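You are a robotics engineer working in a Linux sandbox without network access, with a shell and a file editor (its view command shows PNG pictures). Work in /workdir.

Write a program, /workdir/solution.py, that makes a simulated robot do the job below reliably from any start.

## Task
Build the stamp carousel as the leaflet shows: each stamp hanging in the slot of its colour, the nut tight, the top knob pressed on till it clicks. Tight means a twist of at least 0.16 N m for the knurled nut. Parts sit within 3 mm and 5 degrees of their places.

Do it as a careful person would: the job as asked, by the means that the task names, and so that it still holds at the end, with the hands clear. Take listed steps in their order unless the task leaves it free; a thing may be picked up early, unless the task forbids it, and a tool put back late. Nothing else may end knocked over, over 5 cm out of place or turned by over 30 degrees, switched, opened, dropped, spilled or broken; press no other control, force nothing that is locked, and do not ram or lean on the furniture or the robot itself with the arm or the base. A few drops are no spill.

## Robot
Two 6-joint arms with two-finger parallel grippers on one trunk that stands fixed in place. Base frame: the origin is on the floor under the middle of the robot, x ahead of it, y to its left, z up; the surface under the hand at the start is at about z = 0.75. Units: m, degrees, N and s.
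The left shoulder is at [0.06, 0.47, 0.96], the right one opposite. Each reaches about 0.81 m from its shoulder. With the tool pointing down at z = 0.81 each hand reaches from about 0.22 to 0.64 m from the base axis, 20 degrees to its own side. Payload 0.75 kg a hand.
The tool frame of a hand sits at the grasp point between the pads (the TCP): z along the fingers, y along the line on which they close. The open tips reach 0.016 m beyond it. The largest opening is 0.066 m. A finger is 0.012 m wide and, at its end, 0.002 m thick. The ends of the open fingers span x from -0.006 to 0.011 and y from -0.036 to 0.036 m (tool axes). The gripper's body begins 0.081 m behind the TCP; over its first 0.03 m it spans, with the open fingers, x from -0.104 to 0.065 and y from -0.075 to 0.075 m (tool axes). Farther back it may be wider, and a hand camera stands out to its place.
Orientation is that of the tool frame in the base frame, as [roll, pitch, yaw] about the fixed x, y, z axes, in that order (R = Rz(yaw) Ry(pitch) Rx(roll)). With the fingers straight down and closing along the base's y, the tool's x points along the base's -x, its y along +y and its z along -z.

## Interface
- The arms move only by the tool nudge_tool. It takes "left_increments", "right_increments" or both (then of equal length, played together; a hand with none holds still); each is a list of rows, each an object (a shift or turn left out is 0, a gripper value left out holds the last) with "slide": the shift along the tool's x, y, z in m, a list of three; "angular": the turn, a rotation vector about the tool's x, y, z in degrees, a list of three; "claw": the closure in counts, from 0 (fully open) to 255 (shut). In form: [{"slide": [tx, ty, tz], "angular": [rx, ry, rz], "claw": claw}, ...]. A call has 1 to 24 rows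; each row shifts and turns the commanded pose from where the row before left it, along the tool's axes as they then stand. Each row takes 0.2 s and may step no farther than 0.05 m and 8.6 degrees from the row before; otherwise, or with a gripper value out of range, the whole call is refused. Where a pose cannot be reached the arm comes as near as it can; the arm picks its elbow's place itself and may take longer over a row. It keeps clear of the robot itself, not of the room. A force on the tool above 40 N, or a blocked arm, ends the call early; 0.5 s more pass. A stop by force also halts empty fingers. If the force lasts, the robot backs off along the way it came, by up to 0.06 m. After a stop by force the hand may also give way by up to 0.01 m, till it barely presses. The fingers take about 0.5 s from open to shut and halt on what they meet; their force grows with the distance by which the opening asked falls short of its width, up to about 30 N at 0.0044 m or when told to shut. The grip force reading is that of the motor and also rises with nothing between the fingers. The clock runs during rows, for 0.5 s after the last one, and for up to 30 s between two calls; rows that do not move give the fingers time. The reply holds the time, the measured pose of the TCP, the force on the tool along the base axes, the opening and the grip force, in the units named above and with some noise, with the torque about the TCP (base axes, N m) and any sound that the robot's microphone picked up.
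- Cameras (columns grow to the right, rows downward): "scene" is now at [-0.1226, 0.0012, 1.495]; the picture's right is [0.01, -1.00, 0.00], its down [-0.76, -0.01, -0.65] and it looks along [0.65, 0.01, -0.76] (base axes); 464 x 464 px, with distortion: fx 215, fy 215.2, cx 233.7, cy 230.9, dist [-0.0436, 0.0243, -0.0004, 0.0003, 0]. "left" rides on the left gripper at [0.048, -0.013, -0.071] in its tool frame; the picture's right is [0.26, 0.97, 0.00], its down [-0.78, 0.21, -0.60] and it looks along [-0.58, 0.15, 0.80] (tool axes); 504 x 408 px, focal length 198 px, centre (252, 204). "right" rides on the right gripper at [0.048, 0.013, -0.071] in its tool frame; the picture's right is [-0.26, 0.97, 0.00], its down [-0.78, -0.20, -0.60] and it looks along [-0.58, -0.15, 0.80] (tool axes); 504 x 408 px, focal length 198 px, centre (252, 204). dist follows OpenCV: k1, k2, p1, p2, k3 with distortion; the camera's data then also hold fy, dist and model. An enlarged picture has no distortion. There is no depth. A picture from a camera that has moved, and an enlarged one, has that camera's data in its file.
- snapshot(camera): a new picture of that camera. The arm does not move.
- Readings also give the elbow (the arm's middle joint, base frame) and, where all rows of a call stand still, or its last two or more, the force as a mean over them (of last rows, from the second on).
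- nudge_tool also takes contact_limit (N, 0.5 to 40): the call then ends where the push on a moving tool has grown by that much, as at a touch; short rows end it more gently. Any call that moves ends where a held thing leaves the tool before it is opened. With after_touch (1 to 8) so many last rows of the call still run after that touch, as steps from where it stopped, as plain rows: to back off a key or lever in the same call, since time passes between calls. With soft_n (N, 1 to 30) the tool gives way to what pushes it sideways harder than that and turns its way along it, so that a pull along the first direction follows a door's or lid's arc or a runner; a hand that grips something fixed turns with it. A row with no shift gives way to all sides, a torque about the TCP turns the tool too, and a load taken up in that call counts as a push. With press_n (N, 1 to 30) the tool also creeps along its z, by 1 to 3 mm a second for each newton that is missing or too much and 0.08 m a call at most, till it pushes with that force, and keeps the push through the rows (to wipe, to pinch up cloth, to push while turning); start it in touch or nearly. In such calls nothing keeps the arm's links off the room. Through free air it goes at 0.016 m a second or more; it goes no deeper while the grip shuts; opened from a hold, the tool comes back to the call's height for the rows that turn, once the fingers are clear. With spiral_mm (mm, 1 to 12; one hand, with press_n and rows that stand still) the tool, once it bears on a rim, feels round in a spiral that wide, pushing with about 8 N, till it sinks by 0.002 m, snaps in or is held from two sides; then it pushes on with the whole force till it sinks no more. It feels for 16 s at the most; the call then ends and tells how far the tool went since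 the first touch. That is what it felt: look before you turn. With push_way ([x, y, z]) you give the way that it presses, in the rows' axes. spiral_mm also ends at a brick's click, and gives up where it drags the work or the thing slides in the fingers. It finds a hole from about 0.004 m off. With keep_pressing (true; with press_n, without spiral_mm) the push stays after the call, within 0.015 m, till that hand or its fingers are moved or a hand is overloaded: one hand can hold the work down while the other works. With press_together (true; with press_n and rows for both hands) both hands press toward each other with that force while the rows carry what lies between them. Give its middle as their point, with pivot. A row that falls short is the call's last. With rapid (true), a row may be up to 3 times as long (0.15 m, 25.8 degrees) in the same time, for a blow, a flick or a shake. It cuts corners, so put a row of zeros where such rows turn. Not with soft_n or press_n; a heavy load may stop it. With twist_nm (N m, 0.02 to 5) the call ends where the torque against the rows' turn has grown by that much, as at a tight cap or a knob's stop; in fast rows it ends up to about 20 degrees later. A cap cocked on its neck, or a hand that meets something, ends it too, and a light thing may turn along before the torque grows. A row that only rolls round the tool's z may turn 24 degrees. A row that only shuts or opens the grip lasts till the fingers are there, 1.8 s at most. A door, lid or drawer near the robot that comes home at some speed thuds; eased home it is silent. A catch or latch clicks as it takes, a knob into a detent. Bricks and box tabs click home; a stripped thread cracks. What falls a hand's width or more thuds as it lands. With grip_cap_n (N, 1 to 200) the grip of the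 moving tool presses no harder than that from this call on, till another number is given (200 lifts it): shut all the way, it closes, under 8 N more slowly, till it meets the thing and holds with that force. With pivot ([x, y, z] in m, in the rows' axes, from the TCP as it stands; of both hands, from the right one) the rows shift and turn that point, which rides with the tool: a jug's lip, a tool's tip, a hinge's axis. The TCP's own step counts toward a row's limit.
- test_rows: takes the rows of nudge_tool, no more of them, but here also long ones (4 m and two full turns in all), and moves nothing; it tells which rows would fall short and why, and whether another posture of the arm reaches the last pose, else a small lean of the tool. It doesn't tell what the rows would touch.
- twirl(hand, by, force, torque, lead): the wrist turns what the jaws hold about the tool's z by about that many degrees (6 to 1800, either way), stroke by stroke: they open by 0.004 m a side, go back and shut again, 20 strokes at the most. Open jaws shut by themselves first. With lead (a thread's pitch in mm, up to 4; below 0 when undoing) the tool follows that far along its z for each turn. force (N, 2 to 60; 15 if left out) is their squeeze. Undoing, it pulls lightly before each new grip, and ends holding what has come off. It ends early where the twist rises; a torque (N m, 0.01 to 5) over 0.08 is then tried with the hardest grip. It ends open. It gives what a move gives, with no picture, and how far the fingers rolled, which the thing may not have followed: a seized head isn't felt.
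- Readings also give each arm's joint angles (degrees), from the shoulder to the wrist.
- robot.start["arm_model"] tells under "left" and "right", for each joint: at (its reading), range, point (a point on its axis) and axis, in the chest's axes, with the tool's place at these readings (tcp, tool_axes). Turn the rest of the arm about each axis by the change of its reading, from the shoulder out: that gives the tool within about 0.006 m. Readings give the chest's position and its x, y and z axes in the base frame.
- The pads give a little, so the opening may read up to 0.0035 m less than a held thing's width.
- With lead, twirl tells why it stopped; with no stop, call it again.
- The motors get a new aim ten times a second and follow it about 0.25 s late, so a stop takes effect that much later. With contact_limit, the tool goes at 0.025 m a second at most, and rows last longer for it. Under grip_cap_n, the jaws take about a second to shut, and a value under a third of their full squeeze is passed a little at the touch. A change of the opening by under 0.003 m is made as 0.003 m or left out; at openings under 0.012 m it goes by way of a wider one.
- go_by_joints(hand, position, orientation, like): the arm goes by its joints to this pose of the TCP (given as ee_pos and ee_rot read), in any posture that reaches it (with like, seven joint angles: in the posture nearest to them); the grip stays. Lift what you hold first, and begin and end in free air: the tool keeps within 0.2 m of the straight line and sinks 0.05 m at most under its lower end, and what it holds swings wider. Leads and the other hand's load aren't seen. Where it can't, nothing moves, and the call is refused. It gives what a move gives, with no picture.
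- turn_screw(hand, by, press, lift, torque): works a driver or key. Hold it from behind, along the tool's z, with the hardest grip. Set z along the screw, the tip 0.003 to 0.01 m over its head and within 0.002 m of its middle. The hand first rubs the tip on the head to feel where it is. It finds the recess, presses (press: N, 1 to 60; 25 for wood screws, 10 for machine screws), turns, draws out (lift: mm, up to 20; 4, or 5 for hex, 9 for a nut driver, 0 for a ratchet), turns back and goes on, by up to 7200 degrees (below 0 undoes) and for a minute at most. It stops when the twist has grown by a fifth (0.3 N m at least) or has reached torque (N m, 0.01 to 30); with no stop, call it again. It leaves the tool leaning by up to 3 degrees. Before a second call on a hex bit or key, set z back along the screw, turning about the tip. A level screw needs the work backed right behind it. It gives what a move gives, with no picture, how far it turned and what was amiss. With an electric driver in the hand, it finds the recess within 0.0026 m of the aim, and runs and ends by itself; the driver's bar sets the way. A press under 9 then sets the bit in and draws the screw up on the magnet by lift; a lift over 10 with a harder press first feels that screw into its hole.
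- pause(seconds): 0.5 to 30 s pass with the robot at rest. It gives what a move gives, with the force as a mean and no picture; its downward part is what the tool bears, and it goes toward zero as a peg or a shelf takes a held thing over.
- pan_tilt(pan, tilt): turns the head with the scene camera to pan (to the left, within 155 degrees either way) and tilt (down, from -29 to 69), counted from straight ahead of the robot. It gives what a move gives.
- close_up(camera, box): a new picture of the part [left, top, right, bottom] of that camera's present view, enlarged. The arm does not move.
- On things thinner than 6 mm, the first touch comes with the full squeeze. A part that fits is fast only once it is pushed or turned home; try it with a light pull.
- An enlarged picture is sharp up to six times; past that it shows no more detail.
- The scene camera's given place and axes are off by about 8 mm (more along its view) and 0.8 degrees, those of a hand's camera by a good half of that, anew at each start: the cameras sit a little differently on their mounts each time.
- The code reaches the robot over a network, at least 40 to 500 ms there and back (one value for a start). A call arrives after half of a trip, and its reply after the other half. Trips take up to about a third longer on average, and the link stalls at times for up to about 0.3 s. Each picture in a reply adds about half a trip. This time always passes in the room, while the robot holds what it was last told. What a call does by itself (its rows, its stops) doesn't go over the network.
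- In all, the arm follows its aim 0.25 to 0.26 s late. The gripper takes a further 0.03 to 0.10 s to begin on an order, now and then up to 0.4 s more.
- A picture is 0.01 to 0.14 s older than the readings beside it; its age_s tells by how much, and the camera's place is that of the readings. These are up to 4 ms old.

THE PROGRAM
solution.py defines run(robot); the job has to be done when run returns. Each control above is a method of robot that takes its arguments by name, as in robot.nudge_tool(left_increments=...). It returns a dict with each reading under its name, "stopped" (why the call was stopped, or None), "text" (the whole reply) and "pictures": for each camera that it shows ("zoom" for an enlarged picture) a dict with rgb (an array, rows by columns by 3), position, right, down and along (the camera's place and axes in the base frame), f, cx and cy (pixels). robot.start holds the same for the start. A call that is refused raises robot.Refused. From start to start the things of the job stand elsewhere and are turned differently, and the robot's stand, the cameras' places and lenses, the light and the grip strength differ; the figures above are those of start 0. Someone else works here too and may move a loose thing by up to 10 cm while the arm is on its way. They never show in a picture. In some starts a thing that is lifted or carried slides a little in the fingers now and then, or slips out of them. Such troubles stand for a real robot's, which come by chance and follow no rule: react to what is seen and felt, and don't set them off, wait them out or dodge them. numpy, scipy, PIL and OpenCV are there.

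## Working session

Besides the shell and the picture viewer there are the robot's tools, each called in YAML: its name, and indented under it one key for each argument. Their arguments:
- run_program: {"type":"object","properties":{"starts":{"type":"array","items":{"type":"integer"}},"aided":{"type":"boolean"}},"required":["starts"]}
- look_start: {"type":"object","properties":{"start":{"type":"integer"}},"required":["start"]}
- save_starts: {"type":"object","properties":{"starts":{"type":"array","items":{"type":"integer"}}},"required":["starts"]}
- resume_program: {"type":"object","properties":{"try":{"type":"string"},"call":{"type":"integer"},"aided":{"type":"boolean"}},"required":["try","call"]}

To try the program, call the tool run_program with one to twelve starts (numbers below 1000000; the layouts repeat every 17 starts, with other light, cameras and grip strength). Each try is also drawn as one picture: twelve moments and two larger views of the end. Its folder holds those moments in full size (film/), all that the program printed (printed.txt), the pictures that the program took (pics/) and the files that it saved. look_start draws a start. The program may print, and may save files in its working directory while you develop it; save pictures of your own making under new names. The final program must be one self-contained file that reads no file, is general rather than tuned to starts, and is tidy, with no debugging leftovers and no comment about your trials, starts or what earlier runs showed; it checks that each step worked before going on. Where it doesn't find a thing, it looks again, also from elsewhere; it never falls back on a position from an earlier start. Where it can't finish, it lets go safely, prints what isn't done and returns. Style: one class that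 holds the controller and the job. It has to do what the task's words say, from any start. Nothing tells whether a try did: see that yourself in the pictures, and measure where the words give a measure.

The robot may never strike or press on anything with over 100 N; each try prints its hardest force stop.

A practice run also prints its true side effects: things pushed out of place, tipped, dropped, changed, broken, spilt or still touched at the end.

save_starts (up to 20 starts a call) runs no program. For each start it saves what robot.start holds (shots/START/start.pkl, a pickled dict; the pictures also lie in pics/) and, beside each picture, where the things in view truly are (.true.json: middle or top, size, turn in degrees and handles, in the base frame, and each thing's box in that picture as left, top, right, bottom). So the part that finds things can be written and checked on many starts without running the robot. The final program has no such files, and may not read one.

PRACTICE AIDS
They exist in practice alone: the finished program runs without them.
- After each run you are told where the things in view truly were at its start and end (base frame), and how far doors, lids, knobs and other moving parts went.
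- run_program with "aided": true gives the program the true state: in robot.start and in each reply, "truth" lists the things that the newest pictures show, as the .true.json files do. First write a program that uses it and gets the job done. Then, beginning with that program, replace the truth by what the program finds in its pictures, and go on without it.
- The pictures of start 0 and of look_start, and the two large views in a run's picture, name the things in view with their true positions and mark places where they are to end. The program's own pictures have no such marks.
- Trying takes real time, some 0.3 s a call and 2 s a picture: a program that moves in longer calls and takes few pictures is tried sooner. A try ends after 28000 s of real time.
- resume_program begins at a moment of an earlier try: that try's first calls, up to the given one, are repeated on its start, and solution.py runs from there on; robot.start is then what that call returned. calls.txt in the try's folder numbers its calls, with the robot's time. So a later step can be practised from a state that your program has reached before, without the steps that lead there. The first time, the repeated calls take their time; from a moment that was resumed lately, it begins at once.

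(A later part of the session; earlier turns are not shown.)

run_program:
  starts: [202,191,199,187,192,194,197,203,190,200]

```text
start 202: the program ran to its end; ended at 3183 s after 1666 calls; force stops 4, the hardest at 40 N; side effects: none; picture: runs/043_start202/film.png
truly, at the start (base frame, m): carousel foot middle [0.514, 0.117, 0.839], turned -89.0 degrees; short sleeve middle [0.338, -0.154, 0.768], turned 34.0 degrees; large slotted disc middle [0.458, 0.459, 0.764], turned -86.0 degrees; knob stamp middle [0.455, -0.213, 0.781], turned -90.0 degrees; knob stamp middle [0.397, -0.045, 0.781], turned -53.0 degrees; knob stamp middle [0.538, -0.194, 0.781], turned -145.0 degrees; knob stamp middle [0.455, -0.101, 0.781], turned 21.0 degrees; knob stamp middle [0.398, -0.251, 0.781], turned 112.0 degrees; knob stamp middle [0.505, -0.037, 0.781], turned -91.0 degrees; long sleeve middle [0.531, -0.352, 0.775], turned 69.0 degrees; small slotted disc middle [0.438, 0.296, 0.764], turned 101.0 degrees; knob stamp middle [0.407, -0.202, 0.781], turned -82.0 degrees; knob stamp middle [0.513, -0.101, 0.781], turned -53.0 degrees; knob stamp middle [0.455, -0.045, 0.781], turned -16.0 degrees; knob stamp middle [0.539, -0.279, 0.781], turned -132.0 degrees; knob stamp middle [0.455, -0.157, 0.781], turned 58.0 degrees
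truly, at the end (base frame, m): carousel foot middle [0.506, 0.12, 0.839], turned -114.0 degrees; large slotted disc middle [0.506, 0.12, 0.814], turned 152.0 degrees; knob stamp middle [0.454, 0.148, 0.802], turned -69.0 degrees; knob stamp middle [0.456, 0.088, 0.802], turned 2.0 degrees; knob stamp middle [0.509, 0.061, 0.802], turned -2.0 degrees; knob stamp middle [0.504, 0.179, 0.802], turned -77.0 degrees; small slotted disc middle [0.506, 0.12, 0.884], turned -21.0 degrees; knob stamp middle [0.55, 0.102, 0.872], turned 110.0 degrees; knob stamp middle [0.541, 0.147, 0.872], turned -158.0 degrees; knob stamp middle [0.5, 0.164, 0.872], turned -31.0 degrees; knob stamp middle [0.464, 0.137, 0.872], turned -97.0 degrees; knob stamp middle [0.471, 0.092, 0.872], turned 137.0 degrees; knob stamp middle [0.513, 0.074, 0.871], turned -163.0 degrees; thrust collar middle [0.506, 0.12, 0.898], turned -171.0 degrees; knurled nut middle [0.506, 0.12, 0.911], turned -118.0 degrees; top knob middle [0.556, 0.032, 0.764], turned 40.0 degrees
Trouble: the left arm does not get to its place.
Trouble: the left arm stopped: stopped in row 11 (left hand): the force on the tool passed its limit at 40 N (the readings are from after the stop); the commanded pose is now the measured one.
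Trouble: the left arm stopped: stopped in row 12 (left hand): the force on the tool passed its limit at 40 N (the readings are from after the stop); the commanded pose is now the measured one.
Trouble: the left arm does not get to its place.
Trouble: the left arm does not get to its place.
Trouble: the left arm does not get to its place.
Trouble: the left arm stopped: stopped in row 11 (left hand): the force on the tool passed its limit at 40 N (the readings are from after the stop); the commanded pose is now the measured one.
Not done: press on the knob

start 191: the program ran to its end; ended at 3011 s after 1522 calls; force stops 0; side effects: none; picture: runs/043_start191/film.png
truly, at the start (base frame, m): carousel foot middle [0.495, 0.117, 0.839], turned 176.0 degrees; short sleeve middle [0.534, -0.265, 0.773], turned 95.0 degrees; large slotted disc middle [0.499, 0.479, 0.764], turned -95.0 degrees; knob stamp middle [0.493, -0.302, 0.781], turned -169.0 degrees; knob stamp middle [0.397, -0.045, 0.781], turned -53.0 degrees; knob stamp middle [0.513, -0.157, 0.781], turned -16.0 degrees; knob stamp middle [0.455, -0.101, 0.781], turned 21.0 degrees; knob stamp middle [0.405, -0.259, 0.781], turned 154.0 degrees; knob stamp middle [0.509, 0.008, 0.776], turned -33.0 degrees; long sleeve middle [0.455, -0.27, 0.78], turned -90.0 degrees; small slotted disc middle [0.485, 0.313, 0.764], turned -95.0 degrees; knob stamp middle [0.397, -0.157, 0.781], turned -90.0 degrees; knob stamp middle [0.511, -0.07, 0.781], turned 176.0 degrees; knob stamp middle [0.455, -0.045, 0.781], turned -16.0 degrees; knob stamp middle [0.513, -0.213, 0.781], turned 21.0 degrees; knob stamp middle [0.455, -0.157, 0.781], turned 58.0 degrees
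truly, at the end (base frame, m): carousel foot middle [0.488, 0.118, 0.839], turned 169.0 degrees; large slotted disc middle [0.489, 0.118, 0.814], turned -76.0 degrees; knob stamp middle [0.504, 0.059, 0.802], turned 64.0 degrees; knob stamp middle [0.475, 0.176, 0.802], turned 53.0 degrees; knob stamp middle [0.431, 0.134, 0.802], turned -168.0 degrees; knob stamp middle [0.446, 0.076, 0.802], turned 105.0 degrees; small slotted disc middle [0.488, 0.119, 0.884], turned 162.0 degrees; knob stamp middle [0.445, 0.132, 0.872], turned -62.0 degrees; knob stamp middle [0.455, 0.09, 0.872], turned -95.0 degrees; knob stamp middle [0.497, 0.075, 0.872], turned 108.0 degrees; knob stamp middle [0.53, 0.106, 0.872], turned 101.0 degrees; knob stamp middle [0.522, 0.15, 0.872], turned -31.0 degrees; knob stamp middle [0.478, 0.162, 0.872], turned 111.0 degrees; thrust collar middle [0.488, 0.119, 0.898], turned -149.0 degrees; knurled nut middle [0.488, 0.118, 0.911], turned -9.0 degrees; top knob middle [0.488, 0.118, 0.932], turned -138.0 degrees
Trouble: the brown is not where it was.
Trouble: the fingers do not get hold of the brown.
The carousel is built.

start 199: the program ran to its end; ended at 2461 s after 1304 calls; force stops 0; side effects: none; picture: runs/043_start199/film.png
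truly, at the start (base frame, m): carousel foot middle [0.565, 0.177, 0.839], turned -80.0 degrees; short sleeve middle [0.539, -0.237, 0.773], turned 35.0 degrees; large slotted disc middle [0.555, 0.507, 0.764], turned -90.0 degrees; knob stamp middle [0.505, -0.163, 0.781], turned -90.0 degrees; knob stamp middle [0.478, -0.101, 0.781], turned -37.0 degrees; knob stamp middle [0.553, -0.11, 0.781], turned -1.0 degrees; knob stamp middle [0.583, 0.059, 0.776], turned -66.0 degrees; knob stamp middle [0.447, -0.163, 0.781], turned 58.0 degrees; knob stamp middle [0.563, 0.005, 0.781], turned 95.0 degrees; long sleeve middle [0.418, -0.3, 0.775], turned 2.0 degrees; small slotted disc middle [0.556, 0.34, 0.764], turned -90.0 degrees; knob stamp middle [0.382, -0.081, 0.776], turned 101.0 degrees; knob stamp middle [0.591, -0.06, 0.781], turned 74.0 degrees; knob stamp middle [0.509, 0.021, 0.781], turned -143.0 degrees; knob stamp middle [0.563, -0.163, 0.781], turned 21.0 degrees; knob stamp middle [0.539, -0.058, 0.781], turned -64.0 degrees
truly, at the end (base frame, m): carousel foot middle [0.551, 0.176, 0.839], turned -166.0 degrees; large slotted disc middle [0.551, 0.176, 0.814], turned -145.0 degrees; knob stamp middle [0.501, 0.141, 0.802], turned 43.0 degrees; knob stamp middle [0.557, 0.116, 0.802], turned 151.0 degrees; knob stamp middle [0.545, 0.235, 0.802], turned 0.0 degrees; knob stamp middle [0.497, 0.2, 0.802], turned 161.0 degrees; small slotted disc middle [0.551, 0.176, 0.884], turned 93.0 degrees; knob stamp middle [0.548, 0.22, 0.872], turned 42.0 degrees; knob stamp middle [0.511, 0.195, 0.872], turned 83.0 degrees; knob stamp middle [0.513, 0.152, 0.872], turned -98.0 degrees; knob stamp middle [0.553, 0.13, 0.872], turned 150.0 degrees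; knob stamp middle [0.592, 0.154, 0.872], turned 118.0 degrees; knob stamp middle [0.589, 0.201, 0.872], turned 33.0 degrees; thrust collar middle [0.551, 0.176, 0.898], turned 20.0 degrees; knurled nut middle [0.551, 0.176, 0.911], turned 6.0 degrees; top knob middle [0.551, 0.176, 0.932], turned 17.0 degrees
The carousel is built.

start 187: the program ran to its end; ended at 1866 s after 992 calls; force stops 0; side effects: none; picture: runs/043_start187/film.png
truly, at the start (base frame, m): carousel foot middle [0.494, -0.01, 0.839], turned -68.0 degrees; short sleeve middle [0.375, -0.424, 0.773], turned 49.0 degrees; large slotted disc middle [0.472, 0.395, 0.764], turned -88.0 degrees; knob stamp middle [0.428, -0.317, 0.781], turned -70.0 degrees; knob stamp middle [0.381, -0.13, 0.781], turned -174.0 degrees; knob stamp middle [0.513, -0.257, 0.781], turned -16.0 degrees; knob stamp middle [0.458, -0.412, 0.781], turned 74.0 degrees; knob stamp middle [0.397, -0.264, 0.781], turned -150.0 degrees; knob stamp middle [0.525, -0.138, 0.781], turned 23.0 degrees; long sleeve middle [0.469, -0.362, 0.78], turned 140.0 degrees; small slotted disc middle [0.454, 0.24, 0.764], turned -2.0 degrees; knob stamp middle [0.334, -0.207, 0.776], turned -102.0 degrees; knob stamp middle [0.513, -0.201, 0.781], turned -53.0 degrees; knob stamp middle [0.455, -0.145, 0.781], turned -16.0 degrees; knob stamp middle [0.579, -0.322, 0.776], turned 66.0 degrees; knob stamp middle [0.482, -0.306, 0.781], turned 147.0 degrees
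truly, at the end (base frame, m): carousel foot middle [0.491, -0.019, 0.839], turned -122.0 degrees; large slotted disc middle [0.492, -0.019, 0.814], turned -94.0 degrees; knob stamp middle [0.489, -0.079, 0.802], turned 27.0 degrees; knob stamp middle [0.496, 0.04, 0.802], turned 4.0 degrees; knob stamp middle [0.443, 0.015, 0.802], turned 176.0 degrees; knob stamp middle [0.439, -0.045, 0.802], turned -21.0 degrees; small slotted disc middle [0.492, -0.019, 0.884], turned -157.0 degrees; knob stamp middle [0.451, -0.037, 0.872], turned -153.0 degrees; knob stamp middle [0.487, -0.063, 0.872], turned -31.0 degrees; knob stamp middle [0.529, -0.046, 0.872], turned 56.0 degrees; knob stamp middle [0.534, -0.002, 0.872], turned -141.0 degrees; knob stamp middle [0.498, 0.025, 0.872], turned -6.0 degrees; knob stamp middle [0.457, 0.008, 0.872], turned 51.0 degrees; thrust collar middle [0.492, -0.019, 0.898], turned -157.0 degrees; knurled nut middle [0.491, -0.019, 0.911], turned -176.0 degrees; top knob middle [0.491, -0.019, 0.932], turned 117.0 degrees
The carousel is built.

start 192: the program ran to its end; ended at 2751 s after 1287 calls; force stops 0; side effects: none; picture: runs/043_start192/film.png
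truly, at the start (base frame, m): carousel foot middle [0.479, 0.04, 0.839], turned 94.0 degrees; short sleeve middle [0.445, -0.401, 0.768], turned 49.0 degrees; large slotted disc middle [0.426, 0.413, 0.764], turned -99.0 degrees; knob stamp middle [0.405, -0.263, 0.781], turned -90.0 degrees; knob stamp middle [0.347, -0.095, 0.781], turned -53.0 degrees; knob stamp middle [0.463, -0.207, 0.781], turned -16.0 degrees; knob stamp middle [0.405, -0.151, 0.781], turned 21.0 degrees; knob stamp middle [0.347, -0.263, 0.781], turned 58.0 degrees; knob stamp middle [0.487, -0.149, 0.781], turned -95.0 degrees; long sleeve middle [0.519, -0.283, 0.775], turned 165.0 degrees; small slotted disc middle [0.398, 0.248, 0.764], turned -99.0 degrees; knob stamp middle [0.422, -0.323, 0.781], turned -114.0 degrees; knob stamp middle [0.475, -0.338, 0.781], turned -43.0 degrees; knob stamp middle [0.425, -0.1, 0.781], turned -30.0 degrees; knob stamp middle [0.463, -0.263, 0.781], turned 21.0 degrees; knob stamp middle [0.338, -0.199, 0.781], turned -98.0 degrees
truly, at the end (base frame, m): carousel foot middle [0.47, 0.048, 0.839], turned 22.0 degrees; large slotted disc middle [0.471, 0.048, 0.814], turned 129.0 degrees; knob stamp middle [0.433, 0.094, 0.802], turned -74.0 degrees; knob stamp middle [0.412, 0.039, 0.802], turned -63.0 degrees; knob stamp middle [0.449, -0.008, 0.802], turned 54.0 degrees; knob stamp middle [0.508, 0.002, 0.802], turned 144.0 degrees; knob stamp middle [0.493, 0.103, 0.802], turned 149.0 degrees; long sleeve middle [0.471, 0.049, 0.849], turned 139.0 degrees; small slotted disc middle [0.471, 0.049, 0.884], turned -109.0 degrees; knob stamp middle [0.457, 0.007, 0.872], turned -33.0 degrees; knob stamp middle [0.501, 0.015, 0.872], turned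 105.0 degrees; knob stamp middle [0.514, 0.058, 0.872], turned 150.0 degrees; knob stamp middle [0.485, 0.091, 0.872], turned -83.0 degrees; knob stamp middle [0.442, 0.082, 0.872], turned -159.0 degrees; knob stamp middle [0.427, 0.041, 0.872], turned 25.0 degrees; thrust collar middle [0.47, 0.049, 0.898], turned 150.0 degrees
Trouble: the small disc is not where it was.
The carousel is built.

start 194: the program ran to its end; ended at 1889 s after 1038 calls; force stops 0; side effects: none; picture: runs/043_start194/film.png
truly, at the start (base frame, m): carousel foot middle [0.453, 0.202, 0.839], turned 115.0 degrees; short sleeve middle [0.523, -0.141, 0.768], turned -109.0 degrees; large slotted disc middle [0.45, 0.543, 0.764], turned -93.0 degrees; knob stamp middle [0.487, -0.22, 0.781], turned -104.0 degrees; knob stamp middle [0.347, 0.055, 0.781], turned -53.0 degrees; knob stamp middle [0.463, -0.057, 0.781], turned -16.0 degrees; knob stamp middle [0.405, -0.001, 0.781], turned 21.0 degrees; knob stamp middle [0.321, -0.107, 0.781], turned -11.0 degrees; knob stamp middle [0.463, 0.055, 0.781], turned 95.0 degrees; long sleeve middle [0.32, -0.205, 0.78], turned -109.0 degrees; small slotted disc middle [0.441, 0.376, 0.764], turned -93.0 degrees; knob stamp middle [0.282, 0.001, 0.776], turned -56.0 degrees; knob stamp middle [0.463, -0.001, 0.781], turned -53.0 degrees; knob stamp middle [0.405, 0.055, 0.781], turned -16.0 degrees; knob stamp middle [0.463, -0.113, 0.781], turned 21.0 degrees; knob stamp middle [0.405, -0.057, 0.781], turned 58.0 degrees
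truly, at the end (base frame, m): carousel foot middle [0.451, 0.203, 0.839], turned 114.0 degrees; large slotted disc middle [0.452, 0.202, 0.814], turned -64.0 degrees; knob stamp middle [0.478, 0.149, 0.802], turned 133.0 degrees; knob stamp middle [0.426, 0.256, 0.802], turned 44.0 degrees; knob stamp middle [0.393, 0.206, 0.802], turned 16.0 degrees; knob stamp middle [0.418, 0.152, 0.802], turned -129.0 degrees; small slotted disc middle [0.452, 0.202, 0.884], turned 176.0 degrees; knob stamp middle [0.407, 0.205, 0.872], turned -27.0 degrees; knob stamp middle [0.427, 0.165, 0.872], turned 19.0 degrees; knob stamp middle [0.471, 0.163, 0.872], turned 116.0 degrees; knob stamp middle [0.496, 0.199, 0.872], turned -123.0 degrees; knob stamp middle [0.478, 0.24, 0.872], turned -42.0 degrees; knob stamp middle [0.433, 0.243, 0.872], turned -156.0 degrees; thrust collar middle [0.452, 0.203, 0.898], turned -165.0 degrees; knurled nut middle [0.451, 0.203, 0.911], turned -100.0 degrees; top knob middle [0.451, 0.203, 0.932], turned 151.0 degrees
The carousel is built.

start 197: the program ran to its end; ended at 2112 s after 1123 calls; force stops 0; side effects: none; picture: runs/043_start197/film.png
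truly, at the start (base frame, m): carousel foot middle [0.449, 0.148, 0.839], turned -63.0 degrees; short sleeve middle [0.54, -0.232, 0.773], turned -153.0 degrees; large slotted disc middle [0.43, 0.509, 0.764], turned -89.0 degrees; knob stamp middle [0.452, -0.154, 0.781], turned -90.0 degrees; knob stamp middle [0.368, 0.029, 0.781], turned -53.0 degrees; knob stamp middle [0.51, -0.099, 0.781], turned -16.0 degrees; knob stamp middle [0.438, -0.047, 0.781], turned -6.0 degrees; knob stamp middle [0.394, -0.154, 0.781], turned 58.0 degrees; knob stamp middle [0.511, 0.013, 0.781], turned 95.0 degrees; long sleeve middle [0.487, -0.239, 0.78], turned 128.0 degrees; small slotted disc middle [0.432, 0.342, 0.764], turned -89.0 degrees; knob stamp middle [0.367, -0.098, 0.781], turned 23.0 degrees; knob stamp middle [0.511, -0.043, 0.781], turned -53.0 degrees; knob stamp middle [0.433, 0.028, 0.781], turned -21.0 degrees; knob stamp middle [0.51, -0.155, 0.781], turned 21.0 degrees; knob stamp middle [0.452, -0.098, 0.781], turned 58.0 degrees
truly, at the end (base frame, m): carousel foot middle [0.448, 0.149, 0.839], turned -65.0 degrees; large slotted disc middle [0.449, 0.149, 0.814], turned -67.0 degrees; knob stamp middle [0.472, 0.093, 0.802], turned 136.0 degrees; knob stamp middle [0.425, 0.205, 0.802], turned -4.0 degrees; knob stamp middle [0.39, 0.157, 0.802], turned 79.0 degrees; knob stamp middle [0.412, 0.1, 0.802], turned -130.0 degrees; small slotted disc middle [0.448, 0.148, 0.884], turned 167.0 degrees; knob stamp middle [0.405, 0.157, 0.872], turned 40.0 degrees; knob stamp middle [0.419, 0.115, 0.872], turned 23.0 degrees; knob stamp middle [0.462, 0.106, 0.872], turned 118.0 degrees; knob stamp middle [0.492, 0.138, 0.872], turned -144.0 degrees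; knob stamp middle [0.479, 0.181, 0.872], turned -40.0 degrees; knob stamp middle [0.434, 0.191, 0.872], turned 112.0 degrees; thrust collar middle [0.448, 0.148, 0.898], turned 151.0 degrees; knurled nut middle [0.448, 0.149, 0.911], turned -1.0 degrees; top knob middle [0.448, 0.149, 0.932], turned 2.0 degrees
The carousel is built.

start 203: the program ran to its end; ended at 2156 s after 1049 calls; force stops 0; side effects: none; picture: runs/043_start203/film.png
truly, at the start (base frame, m): carousel foot middle [0.418, 0.103, 0.839], turned 128.0 degrees; short sleeve middle [0.47, -0.123, 0.768], turned 30.0 degrees; large slotted disc middle [0.386, 0.449, 0.764], turned -88.0 degrees; knob stamp middle [0.355, -0.213, 0.781], turned -90.0 degrees; knob stamp middle [0.297, -0.045, 0.781], turned -53.0 degrees; knob stamp middle [0.395, -0.149, 0.781], turned -91.0 degrees; knob stamp middle [0.237, -0.003, 0.776], turned -112.0 degrees; knob stamp middle [0.297, -0.213, 0.781], turned 58.0 degrees; knob stamp middle [0.413, -0.045, 0.781], turned 95.0 degrees; long sleeve middle [0.32, -0.263, 0.78], turned 146.0 degrees; small slotted disc middle [0.392, 0.282, 0.764], turned -88.0 degrees; knob stamp middle [0.297, -0.157, 0.781], turned -90.0 degrees; knob stamp middle [0.413, -0.101, 0.781], turned -53.0 degrees; knob stamp middle [0.355, -0.045, 0.781], turned -16.0 degrees; knob stamp middle [0.413, -0.213, 0.781], turned 21.0 degrees; knob stamp middle [0.357, -0.314, 0.781], turned -82.0 degrees
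truly, at the end (base frame, m): carousel foot middle [0.416, 0.105, 0.839], turned 125.0 degrees; large slotted disc middle [0.416, 0.105, 0.814], turned -35.0 degrees; knob stamp middle [0.421, 0.164, 0.802], turned 162.0 degrees; knob stamp middle [0.367, 0.139, 0.802], turned 177.0 degrees; knob stamp middle [0.363, 0.08, 0.802], turned 68.0 degrees; knob stamp middle [0.412, 0.046, 0.802], turned 96.0 degrees; small slotted disc middle [0.417, 0.105, 0.884], turned -38.0 degrees; knob stamp middle [0.452, 0.078, 0.872], turned 32.0 degrees; knob stamp middle [0.458, 0.122, 0.872], turned 136.0 degrees; knob stamp middle [0.423, 0.149, 0.872], turned -134.0 degrees; knob stamp middle [0.382, 0.132, 0.872], turned -20.0 degrees; knob stamp middle [0.376, 0.088, 0.872], turned -52.0 degrees; knob stamp middle [0.41, 0.061, 0.872], turned 91.0 degrees; thrust collar middle [0.417, 0.105, 0.898], turned -143.0 degrees; knurled nut middle [0.416, 0.105, 0.911], turned -127.0 degrees; top knob middle [0.416, 0.105, 0.932], turned 2.0 degrees
The carousel is built.

start 190: the program crashed; ended at 122 s after 78 calls; force stops 0; side effects: none; picture: runs/043_start190/film.png
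truly, at the start (base frame, m): carousel foot middle [0.545, 0.128, 0.839], turned 178.0 degrees; short sleeve middle [0.43, -0.272, 0.773], turned -77.0 degrees; large slotted disc middle [0.429, 0.49, 0.764], turned -87.0 degrees; knob stamp middle [0.463, -0.182, 0.781], turned -90.0 degrees; knob stamp middle [0.404, -0.015, 0.781], turned -53.0 degrees; knob stamp middle [0.539, -0.124, 0.781], turned -156.0 degrees; knob stamp middle [0.463, -0.07, 0.781], turned 21.0 degrees; knob stamp middle [0.417, -0.193, 0.781], turned -112.0 degrees; knob stamp middle [0.52, -0.014, 0.781], turned 95.0 degrees; long sleeve middle [0.515, -0.177, 0.78], turned -130.0 degrees; small slotted disc middle [0.438, 0.324, 0.764], turned -87.0 degrees; knob stamp middle [0.405, -0.127, 0.781], turned -90.0 degrees; knob stamp middle [0.521, -0.07, 0.781], turned -53.0 degrees; knob stamp middle [0.536, -0.243, 0.781], turned -6.0 degrees; knob stamp middle [0.459, -0.133, 0.781], turned -169.0 degrees; knob stamp middle [0.386, -0.257, 0.781], turned -98.0 degrees
truly, at the end (base frame, m): carousel foot middle [0.545, 0.128, 0.839], turned 178.0 degrees; short sleeve middle [0.43, -0.272, 0.773], turned -77.0 degrees; large slotted disc middle [0.429, 0.49, 0.764], turned -87.0 degrees; knob stamp middle [0.463, -0.182, 0.781], turned -90.0 degrees; knob stamp middle [0.404, -0.015, 0.781], turned -53.0 degrees; knob stamp middle [0.539, -0.124, 0.781], turned -156.0 degrees; knob stamp middle [0.463, -0.07, 0.781], turned 21.0 degrees; knob stamp middle [0.417, -0.193, 0.781], turned -112.0 degrees; knob stamp middle [0.52, -0.014, 0.781], turned 95.0 degrees; long sleeve middle [0.515, -0.177, 0.78], turned -130.0 degrees; small slotted disc middle [0.438, 0.324, 0.764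], turned -87.0 degrees; knob stamp middle [0.405, -0.127, 0.781], turned -90.0 degrees; knob stamp middle [0.521, -0.07, 0.781], turned -53.0 degrees; knob stamp middle [0.536, -0.243, 0.781], turned -6.0 degrees; knob stamp middle [0.459, -0.133, 0.781], turned -169.0 degrees; knob stamp middle [0.386, -0.257, 0.781], turned -98.0 degrees
  return _methods._mean(a, axis=axis, dtype=dtype,
  ret = ret.dtype.type(ret / rcount)
Traceback (most recent call last):
  File "solution.py", line 2190, in run
    StampCarousel(robot).work()
    ~~~~~~~~~~~~~~~~~~~~~~~~~^^
  File "solution.py", line 2178, in work
    self.attempt(*step)
    ~~~~~~~~~~~~^^^^^^^
  File "solution.py", line 2144, in attempt
    return step(name)
  File "solution.py", line 2165, in prepare
    self.calibrate()
    ~~~~~~~~~~~~~~^^
  File "solution.py", line 1090, in calibrate
    self.name_parts(marks)
    ~~~~~~~~~~~~~~~^^^^^^^
  File "solution.py", line 1158, in name_parts
    views = self.seeing(self.survey, thing)
  File "solution.py", line 1019, in seeing
    middle = self.middle(thing)
  File "solution.py", line 763, in middle
    return thing.position + thing.rotation[:, 2] * self.shapes[thing.kind].height / 2
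           ^^^^^^^^^^^^^^
AttributeError: 'types.SimpleNamespace' object has no attribute 'position'

start 200: the program ran to its end; ended at 1828 s after 1009 calls; force stops 0; side effects: none; picture: runs/043_start200/film.png
truly, at the start (base frame, m): carousel foot middle [0.46, -0.018, 0.839], turned -103.0 degrees; short sleeve middle [0.495, -0.357, 0.773], turned 34.0 degrees; large slotted disc middle [0.442, 0.333, 0.764], turned -101.0 degrees; knob stamp middle [0.378, -0.323, 0.781], turned 30.0 degrees; knob stamp middle [0.44, -0.324, 0.781], turned -156.0 degrees; knob stamp middle [0.349, -0.186, 0.781], turned -138.0 degrees; knob stamp middle [0.405, -0.201, 0.781], turned 21.0 degrees; knob stamp middle [0.402, -0.252, 0.781], turned -158.0 degrees; knob stamp middle [0.336, -0.134, 0.781], turned -105.0 degrees; long sleeve middle [0.375, -0.452, 0.775], turned 13.0 degrees; small slotted disc middle [0.446, 0.154, 0.764], turned 155.0 degrees; knob stamp middle [0.346, -0.236, 0.781], turned 166.0 degrees; knob stamp middle [0.526, -0.174, 0.776], turned -153.0 degrees; knob stamp middle [0.405, -0.145, 0.781], turned -16.0 degrees; knob stamp middle [0.463, -0.459, 0.776], turned -91.0 degrees; knob stamp middle [0.457, -0.202, 0.781], turned -130.0 degrees
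truly, at the end (base frame, m): carousel foot middle [0.46, -0.026, 0.839], turned -133.0 degrees; large slotted disc middle [0.46, -0.026, 0.814], turned -73.0 degrees; knob stamp middle [0.478, -0.084, 0.802], turned 145.0 degrees; knob stamp middle [0.443, 0.031, 0.802], turned -57.0 degrees; knob stamp middle [0.4, -0.013, 0.802], turned -172.0 degrees; knob stamp middle [0.419, -0.069, 0.802], turned -142.0 degrees; small slotted disc middle [0.46, -0.026, 0.884], turned 42.0 degrees; knob stamp middle [0.494, 0.004, 0.872], turned -40.0 degrees; knob stamp middle [0.451, 0.018, 0.872], turned 61.0 degrees; knob stamp middle [0.418, -0.013, 0.872], turned -40.0 degrees; knob stamp middle [0.428, -0.057, 0.872], turned -82.0 degrees; knob stamp middle [0.471, -0.07, 0.872], turned -89.0 degrees; knob stamp middle [0.503, -0.041, 0.872], turned 43.0 degrees; thrust collar middle [0.46, -0.027, 0.898], turned 53.0 degrees; knurled nut middle [0.46, -0.026, 0.911], turned -178.0 degrees; top knob middle [0.46, -0.026, 0.932], turned 101.0 degrees
Trouble: the fingers do not get hold of the washer.
The carousel is built.
```

```bash
cd /workdir; cat dev/src/50_survey.py
```

```text
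    # ------------------------------------------------------------------ finding the parts

    def overview(self, rows=(-0.45, -0.18, 0.09, 0.36, 0.6)):
        """Enlarged pictures of the desk from the scene camera, with the hands out of the way."""
        for arm in self.arms:
            self.park(arm)
        return [self.look(self.head, np.array([0.43, y, self.DESK + 0.03]), 0.17) for y in rows]

    def seeing(self, views, thing, count=8):
        """The sharpest of the views that have the thing's middle in sight."""
        middle = self.middle(thing)
        return sorted((view for view in views if self.in_sight(view, middle[None])[0]),
                      key=lambda view: np.linalg.norm(middle - view.position) / view.f)[:count]

    def find_disc(self, views, kind, low, high, overturned=False):
        """The likeliest places of a disc in a rectangle of the desk, the best first."""
        discs, model = [], self.make_thing(kind + " rim", UP * self.TRAY, kind)
        for place in self.sweep(views, self.flipped(model) if overturned else model, low, high, 10, 2.5 * MM):
            near, place.kind = self.seeing(views, place), kind
            if near:
                disc = self.search(near, place, 4 * MM, yaws=np.arange(0, 60, 2) * DEG)
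                discs.append(self.fit(near, disc, (3, 3, 2), (0, 0, 3)))
        return sorted(discs, key=lambda disc: -disc.quality)

    def slot_point(self, disc, slot, radius):
        """The point on a disc's top that lies radius mm from its middle, on the line of this slot."""
        angle = slot * np.pi / 3
        point = np.array([radius * np.cos(angle), radius * np.sin(angle), self.PLATE])
        return disc.position + disc.rotation @ point * MM

    def viewpoint(self, arm, point, tilt=0, turn=0, distance=0.1, room=0.03):
        """A pose from which the hand's camera sees the point, clear of the parts and as close to the wish as can be."""
        points, cylinders = self.hull(arm, self.OPENING), self.obstacles()
        for ease in (1, 0.8, 0.6, 0.4, 0.2, 0):
            pose = self.within_reach(arm, self.pose(arm, point, self.bare(tilt * ease, distance), turn), 0)
            while self.clearance([pose], points, cylinders, self.RIM) < room:
                pose.point[2] += 0.01
                pose = self.within_reach(arm, pose, 0)
            if self.comfortable(arm, pose):
                break
        return pose

    def find_landmarks(self, views):
        """Finds the stamps, the discs and the foot in the scene camera's pictures."""
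        low, high = np.array([0.18, -0.6]), np.array([0.7, 0.72])
        places = self.sweep(views, self.make_thing("stamp", UP * (self.TRAY - MM)), low, high, 18)
        stamps = [self.fit(self.seeing(views, place), place, (3, 3, 1)) for place in places]
        for number, stamp in enumerate(sorted(stamps, key=lambda stamp: -stamp.quality - stamp.score / 2)[:12]):
            stamp.name = f"stamp {number}"
            self.things[stamp.name] = stamp
        for kind in self.DISCS:
            self.things[kind] = self.find_disc(views, kind, low, high)[0]
        self.things["foot"] = self.sweep(views, self.make_thing("foot", UP * self.DESK), low, high, 1)[0]
        self.back = self.things["foot"].position[0] + 0.07

    def calibrate(self):
        """Shows each hand's camera the landmarks with the wrist turned and tilted in many ways."""
        self.survey = self.overview()
        self.find_landmarks(self.survey)
        marks = self.make_marks(self.survey)
        sightings = [self.sighting(mark.view, mark, mark.position, MM) for mark in marks]
        tour = [(0, 0, 0.15), (15, 0, 0.11), (5, 35, 0.12), (0, 75, 0.12), (30, 35, 0.12), (38, 0, 0.12),
                (30, -35, 0.12), (0, -70, 0.12), (-12, 0, 0.12)]
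        for arm in self.arms:
            spots = np.array(sorted((mark.position for mark in marks), key=lambda p: np.linalg.norm(p - arm.shoulder)))
            stops = [(spots[:12].mean(axis=0), *wish) for wish in tour]
            stops += [(spots[:2].mean(axis=0), 0, 0, 0.1), (spots[9:12].mean(axis=0), 30, 0, 0.09)]
            for number, (point, *wish) in enumerate(stops):
                self.travel(arm, self.viewpoint(arm, point, *wish, room=0.04), margin=0.03)
                self.survey.append(self.look(arm))
                sightings += self.sight_marks(self.survey[-1], marks, 0.04 if number else 0.08)
                self.adjust(sightings, marks, (8, 3))
                self.survey.append(self.look(arm, point, 0.1))
            self.park(arm)
        for _ in range(3):
            for view in self.survey:
                self.place_camera(view)
            sightings = [found for view in self.survey for found in self.sight_marks(view, marks)]
            self.adjust(sightings, marks)
            self.level_marks(marks, sightings)
        self.check_calibration(sightings)
        self.name_parts(marks)
        self.find_trays()

    def check_calibration(self, sightings):
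        for eye in (*self.arms, self.head):
            if sum(sighting.view.eye is eye and sighting.miss < MM for sighting in sightings) < 15:
                raise RuntimeError(f"the {eye.name} camera does not see the landmarks where the others do")

    def level_marks(self, marks, sightings):
        """Ties each well seen stamp to the surface that it stands on."""
        for mark in marks:
            if mark.kind == "cap" and sum(sighting.mark is mark for sighting in sightings) > 5:
                base = mark.position[2] - 52 * MM
                level = min((self.DESK, self.TRAY), key=lambda z: abs(z - base))
                if abs(level - base) < 1.8 * MM:
                    mark.level, mark.play = level + 52 * MM, 0.15 * MM

    def shade(self, views, thing):
        """The logarithm of a thing's colour against white, from the views with the least glare on it."""
        shades = []
        for view in views:
            colour = self.colour_at(view, self.paint(thing)[self.visible(view, thing, self.paint(thing))])
            if colour is not None and thing.kind == "stamp" and thing.rotation[2, 2] > 0.7:
                label = np.vstack([self.circle(radius * MM, 52 * MM)[0] for radius in (2, 3, 4, 6)])
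                white = self.colour_at(view, thing.position + label @ thing.rotation.T, 85)
                shades += [np.log((colour + 5) / (white + 5))] if white is not None else []
            elif colour is not None:
                shades.append(np.log((colour + 5) / self.WHITE))
        return np.percentile(shades, 25, axis=0) if shades else np.full(3, np.nan)

    def unlike(self, shades, names):
        """How far shades are from the colours of these names; a change of brightness counts less than one of hue."""
        gap = shades - np.log(np.array([self.COLOURS[name] for name in names]) / 100)
        return np.nan_to_num(np.linalg.norm(gap - 0.5 * gap.mean(axis=-1, keepdims=True), axis=-1), nan=0.6)

    def name_slots(self, views, disc):
        """Turns the disc by whole slots, so that its first slot is that of its first colour."""
        model = self.DISCS[disc.kind]
        shades = np.array([self.shade(views, self.make_thing("dot", self.slot_point(disc, slot, model.ring), disc.name))
                           for slot in range(6)])
        seen, costs = ~np.isnan(shades[:, 0]), []
        if seen.sum() < 3:
            return
        for first in range(6):
            colours = np.roll(model.colours, first)[seen]
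            light = np.median(shades[seen] - np.log([self.COLOURS[colour] for colour in colours]) + np.log(100), axis=0)
            costs.append(np.minimum(self.unlike(shades[seen] - light, colours), 0.6).sum() + 0.2 * (first > 0))
        disc.rotation = disc.rotation @ self.spin(UP * np.argmin(costs) * np.pi / 3)

    def name_parts(self, marks):
        """Gives the stamps and the slots their colours, and all landmarks their calibrated places."""
        caps, stamps = [mark for mark in marks if mark.kind == "cap"], []
        for cap in caps:
            stamps.append(self.things.pop(cap.name))
            stamps[-1].position = cap.position - UP * self.shapes["stamp"].height
        for view in self.survey:
            view.things = stamps
        colours = [colour for model in self.DISCS.values() for colour in model.colours]
        shades = np.array([self.shade([view for view in self.seeing(self.survey, stamp, 18)
                                       if self.match(view, stamp) > 0.3], stamp) for stamp in stamps])
        for row, column in zip(*linear_sum_assignment(self.unlike(shades[:, None], colours) ** 2)):
            stamps[row].name = colours[column]
            self.things[colours[column]] = stamps[row]
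        scene = [view for view in self.survey if view.eye is self.head]
        for name in (*self.DISCS, "foot"):
            thing = self.things[name]
            thing.position[2] = self.TRAY if name in self.DISCS else self.DESK
            thing = self.search(self.seeing(scene, thing), thing, 0.04)
            views = self.seeing(self.survey, thing)
            self.things[name] = self.fit(views, thing, (2, 2, 0.2), (0, 0, 3 * (name in self.DISCS)))
            if name in self.DISCS:
                self.name_slots(views, self.things[name])
        for name in (*colours, *self.DISCS):
            if self.fit(self.seeing(self.survey, self.things[name]), self.things[name]).quality < 0.45:
                self.things[name].place = "lost"

    def find_trays(self):
        """Finds the tray under the stamps, which has two pegs, and the one under the discs."""
        scene = [view for view in self.survey if view.eye is self.head]
        for kinds in (("stamp",), self.DISCS):
            middle = np.median([thing.position for thing in self.things.values() if thing.kind in kinds], axis=0)
            tray = self.make_thing("tray", np.r_[middle[:2], self.DESK])
            tray = self.search(self.seeing(scene, tray, 3), tray, 0.08, 2 * MM, np.arange(-20, 21) * DEG)
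            views = self.seeing(self.survey, tray, 40)[::2]
            tray = self.search(views, tray, 0.01, yaws=np.arange(-2, 2.1, 0.5) * DEG)
            tray = self.fit(views, tray, (3, 3, 0), (0, 0, 2), (1.2, 0.7))
            if tray.quality > 0.6:
                self.trays.append(tray)
                pegs = tray.position + self.PEGS @ tray.rotation.T
                self.pegs += [(x, y, 3 * MM, self.RIM + MM) for x, y, _ in pegs if "stamp" in kinds]

    def kind_of(self, name):
        return name if name in self.PARTS else "stamp"

    def stances(self, name, spot, level, leans, step):
        """The part resting at a spot with each of these leans, toward bearings that are step degrees apart."""
        return [self.resting(self.kind_of(name), spot, level, lean * DEG, yaw * DEG, name)
                for lean in leans for yaw in (range(0, 360, step) if lean % 180 else [0])]

    def mismatch(self, views, thing):
        """What a wrong colour takes off the quality of a thing's fit."""
        return 0.3 * self.unlike(self.shade(views, thing), [thing.name])[0] if thing.name in self.COLOURS else 0

    def visits(self, thing):
        """How often this part has been looked for in vain at this place."""
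        return sum(other.name == thing.name and np.linalg.norm(self.middle(other) - self.middle(thing)) < 0.015
                   for other in self.inspected)

    def candidates(self, views, name, low, high, leans=(0,)):
        """Where in a rectangle of the desk the views show this part, the likeliest place first."""
        if name in self.DISCS:
            places = self.find_disc(views, name, low, high, any(leans))
        else:
            others = [thing for thing in self.things.values() if thing.name != name and thing.place != "lost"]
            levels = [(self.DESK + self.TRAY) / 2] if any(leans) else [self.DESK, self.TRAY]
            step = 15 if self.shapes[self.kind_of(name)].height > 0.03 else 60
            places = [place for level in levels for model in self.stances(name, (0, 0), level, leans, step)
                      for place in self.sweep(views, model, low, high, 16, 2 * MM, others)]
            places.sort(key=lambda place: self.mismatch(self.seeing(views, place, 3), place) - place.score)
            places = [self.fit(self.seeing(views, place), place, (2, 2, 0.3 + 2 * any(leans)), [6 * any(leans)] * 3)
                      for place in places[:16]]
        merits = [place.quality - self.mismatch(self.seeing(views, place), place) - 0.1 * self.visits(place)
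                  for place in places]
        ranked = []
        for index in np.argsort(merits)[::-1]:
            middle = self.middle(places[index])
            if merits[index] > 0.15 and all(np.linalg.norm(middle - self.middle(other)) > 0.015 for other in ranked):
                ranked.append(places[index])
        return ranked

    def close_look(self, eye, thing, spare=8 * MM):
        return self.look(eye, thing.position + self.skin(thing.kind) @ thing.rotation.T, spare)

    def yaws(self, thing, span=30):
        """The turns about the vertical that a search for this thing has to try."""
        return np.arange(-span, span, 2) * DEG if thing.kind in self.DISCS else (0,)

    def confirm(self, views, thing, radius=7 * MM, tilt=0.0):
        """The thing as the views show it close to where it is expected, or None."""
        guess = self.search(views, thing, radius, yaws=self.yaws(thing))
        found = self.fit(views, guess, (3, 3, 1), (tilt, tilt, 3 if thing.kind in self.DISCS else tilt))
        return found if found.quality > 0.45 else None

    def nearer(self, point):
        return min(self.arms, key=lambda arm: np.linalg.norm(point - arm.shoulder))

    def explained(self, views, thing):
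        """How many more of the thing's edge points lie right on an edge of the pictures than chance would put there."""
        sightings = filter(None, (self.edges(view, thing, 0.6 * MM) for view in views))
        return sum((strength * np.exp(-(offset / (0.25 * MM)) ** 2) - 0.3).sum()
                   for _, offset, strength, _ in sightings)

    def likeliest(self, views, fits):
        """The first of the fits, unless another one explains the pictures clearly better."""
        scores = [self.explained(views, fit) for fit in fits]
        return fits[np.argmax(scores) if max(scores) > 1.15 * scores[0] + 4 else 0]

    def recognise(self, views, guess):
        """The part as it stands, leans or lies near the guess."""
        def best_of(trials):
            fits = [self.fit(views, trial, (3, 3, 3), (8, 8, 8), (3, 2, 1.2, 0.7, 0.6)) for trial in trials]
            return max(map(self.better_end_up, fits),
                       key=lambda fit: self.explained(views, fit) * (1 + 0.05 * self.is_upright(fit)))

        level, leans = (self.DESK + self.TRAY) / 2, (0, *self.FALLEN.get(guess.kind, ()))
        stances = [guess] + self.stances(guess.name, self.middle(guess)[:2], level, leans, 30)
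        stances = [self.search(views, stance, 0.012, 1.5 * MM) for stance in stances]
        found = best_of(sorted(stances, key=lambda stance: -stance.score)[:16])
        if guess.kind in ("nut", "knob") or found.quality < 0.65:
            middle = self.middle(found)
            stances = self.stances(guess.name, middle[:2], level, range(0, 181, 20), 20)
            found = best_of([found] + [self.moved(stance, middle - self.middle(stance)) for stance in stances])
        found = best_of([found])
        if self.is_upright(found):
            found.rotation = np.eye(3)
            found = self.fit(views, found, (2, 2, 2))
        return found

    def flipped(self, thing):
        return Record(**{**vars(thing), "position": 2 * self.middle(thing) - thing.position,
                         "rotation": thing.rotation * [1, -1, -1]})

    def better_end_up(self, thing):
        """Counts the upper end as the top of a part whose two ends are alike."""
        return self.flipped(thing) if thing.kind in self.REVERSIBLE and thing.rotation[2, 2] < 0 else thing

    def true_colour(self, views, stamp):
        """The colour that a loose stamp was taken for, unless it clearly has that of another loose one."""
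        names = [name for name, thing in self.things.items()
                 if name == stamp.name or thing.kind == "stamp" and thing.place != "slot"]
        costs = self.unlike(self.shade(views, stamp), names)
        costs[names.index(stamp.name)] -= 0.35 if stamp.rotation[2, 2] > 0.7 else 0.6
        return names[costs.argmin()]

    def look_at(self, thing, tilt, turn, earlier):
        """A picture of a thing from about this tilt and turn, with little in the way and unlike the earlier ones."""
        def drawback(option):
            option.pose = self.viewpoint(option.arm, middle, option.tilt, option.turn, 0.09)
            view = Record(**{**vars(option.arm.lens), "q": self.posture(option.arm, option.pose),
                             "width": self.OPENING, "things": self.things.values()})
            self.place_camera(view)
            ray = view.position - middle
            alike = sum(self.unit(ray) @ self.unit(other.position - middle) > np.cos(10 * DEG) for other in earlier)
            return (12 * max(0.9 - self.visible(view, thing, points).mean(), 0) + 3 * alike
                    + 20 * max(np.linalg.norm(ray) - 0.22, 0) + 9 * (not self.comfortable(option.arm, option.pose)))

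        middle, points = self.middle(thing), thing.position + self.skin(thing.kind) @ thing.rotation.T
        best = self.cheapest([Record(arm=arm, tilt=tilt + more, turn=turn + aside,
                                     cost=more / 30 + abs(aside) / 50 + 1.5 * (arm is not self.nearer(middle)))
                              for arm, more, aside in product(self.arms, (0, 15, 30), range(-60, 61, 20))], drawback)
        self.open_to(best.arm, self.OPENING)
        self.travel(best.arm, best.pose)
        return self.close_look(best.arm, thing, 0.016)

    def inspect(self, guess, again=True):
        """Looks at a place from two sides. Returns the part as it is there, or None."""
        views = [self.look_at(guess, 0, 40, [])]
        views.append(self.look_at(guess, 15, -20, views))
        self.inspected.append(guess)
        found = self.confirm(views, guess, tilt=3) if guess.kind in self.DISCS else self.recognise(views, guess)
        if found is None or found.quality < 0.45 or found.support < 60:
            return None
        found.place = "desk"
        if again and np.linalg.norm(self.middle(found) - self.middle(guess)) > 0.012:
            return self.inspect(found, False)
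        if guess.kind in self.DISCS:
            self.name_slots(views, found)
        elif guess.kind == "stamp":
            found.name = self.true_colour(views, found)
        if found.quality - self.mismatch(views, found) < 0.4:
            return None
        self.things[found.name], self.inspected = found, []
        return found if found.name == guess.name else None

    @staticmethod
    def is_upright(thing):
        return thing.rotation[2, 2] > np.cos(8 * DEG)

    def scan(self, low, high):
        """Pictures of a rectangle of the desk, from the scene camera and then from the nearer hand."""
        for arm in self.arms:
            self.park(arm)
        counts = np.ceil((high - low) / 0.2).astype(int)
        spots = [np.r_[low + (np.array(cell) + 0.5) * (high - low) / counts, self.TRAY + 0.01]
                 for cell in np.ndindex(*counts)]
        views = [self.look(self.head, spot, 0.11) for spot in spots]
        for spot in sorted(spots, key=lambda spot: spot[1]):
            arm = self.nearer(spot)
            self.travel(arm, self.viewpoint(arm, spot, 0, 0, 0.16), margin=0.03)
            views.append(self.look(arm, spot, 0.11))
        return views

    def find(self, name):
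        """Looks for a lost part where it last was, then around there, then all over the desk, until it is found."""
        last, foot = self.things[name], self.things["foot"].position
        front, back = np.array([foot[0] - 0.26, -0.7]), np.array([foot[0] + 0.24, 0.7])
        if last.position[2] < self.ABOVE_PARTS - 0.02 and self.inspect(last):
            return True
        for reach in (0.15, 0.35, 1.4):
            low, high = np.maximum(last.position[:2] - reach, front), np.minimum(last.position[:2] + reach, back)
            views = self.scan(low, high)
            for leans in ((0,), self.FALLEN[last.kind]):
                if any(map(self.inspect, self.candidates(views, name, low, high, leans)[:3])):
                    return True
        return False

    def find_small_parts(self):
        """Looks for the sleeves, the washer, the nut and the knob around the stamps."""
        stamps = np.array([thing.position[:2] for thing in self.things.values() if thing.kind == "stamp"])
        self.stock = np.r_[stamps.mean(axis=0), self.TRAY]
        views = [view for view in self.survey if view.eye is self.head]
        views += [view for view in self.survey if view.eye is self.right][::4]
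        for name in ("long sleeve", "short sleeve", "washer", "nut", "knob"):
            places = self.candidates(views, name, stamps.min(axis=0) - [0.12, 0.24], stamps.max(axis=0) + 0.1)
            if not any(map(self.inspect, places[:3])):
                self.things[name] = self.make_thing(name, self.stock, place="lost")
        for name in list(self.things):
            if self.things[name].place == "lost":
                self.find(name)
```

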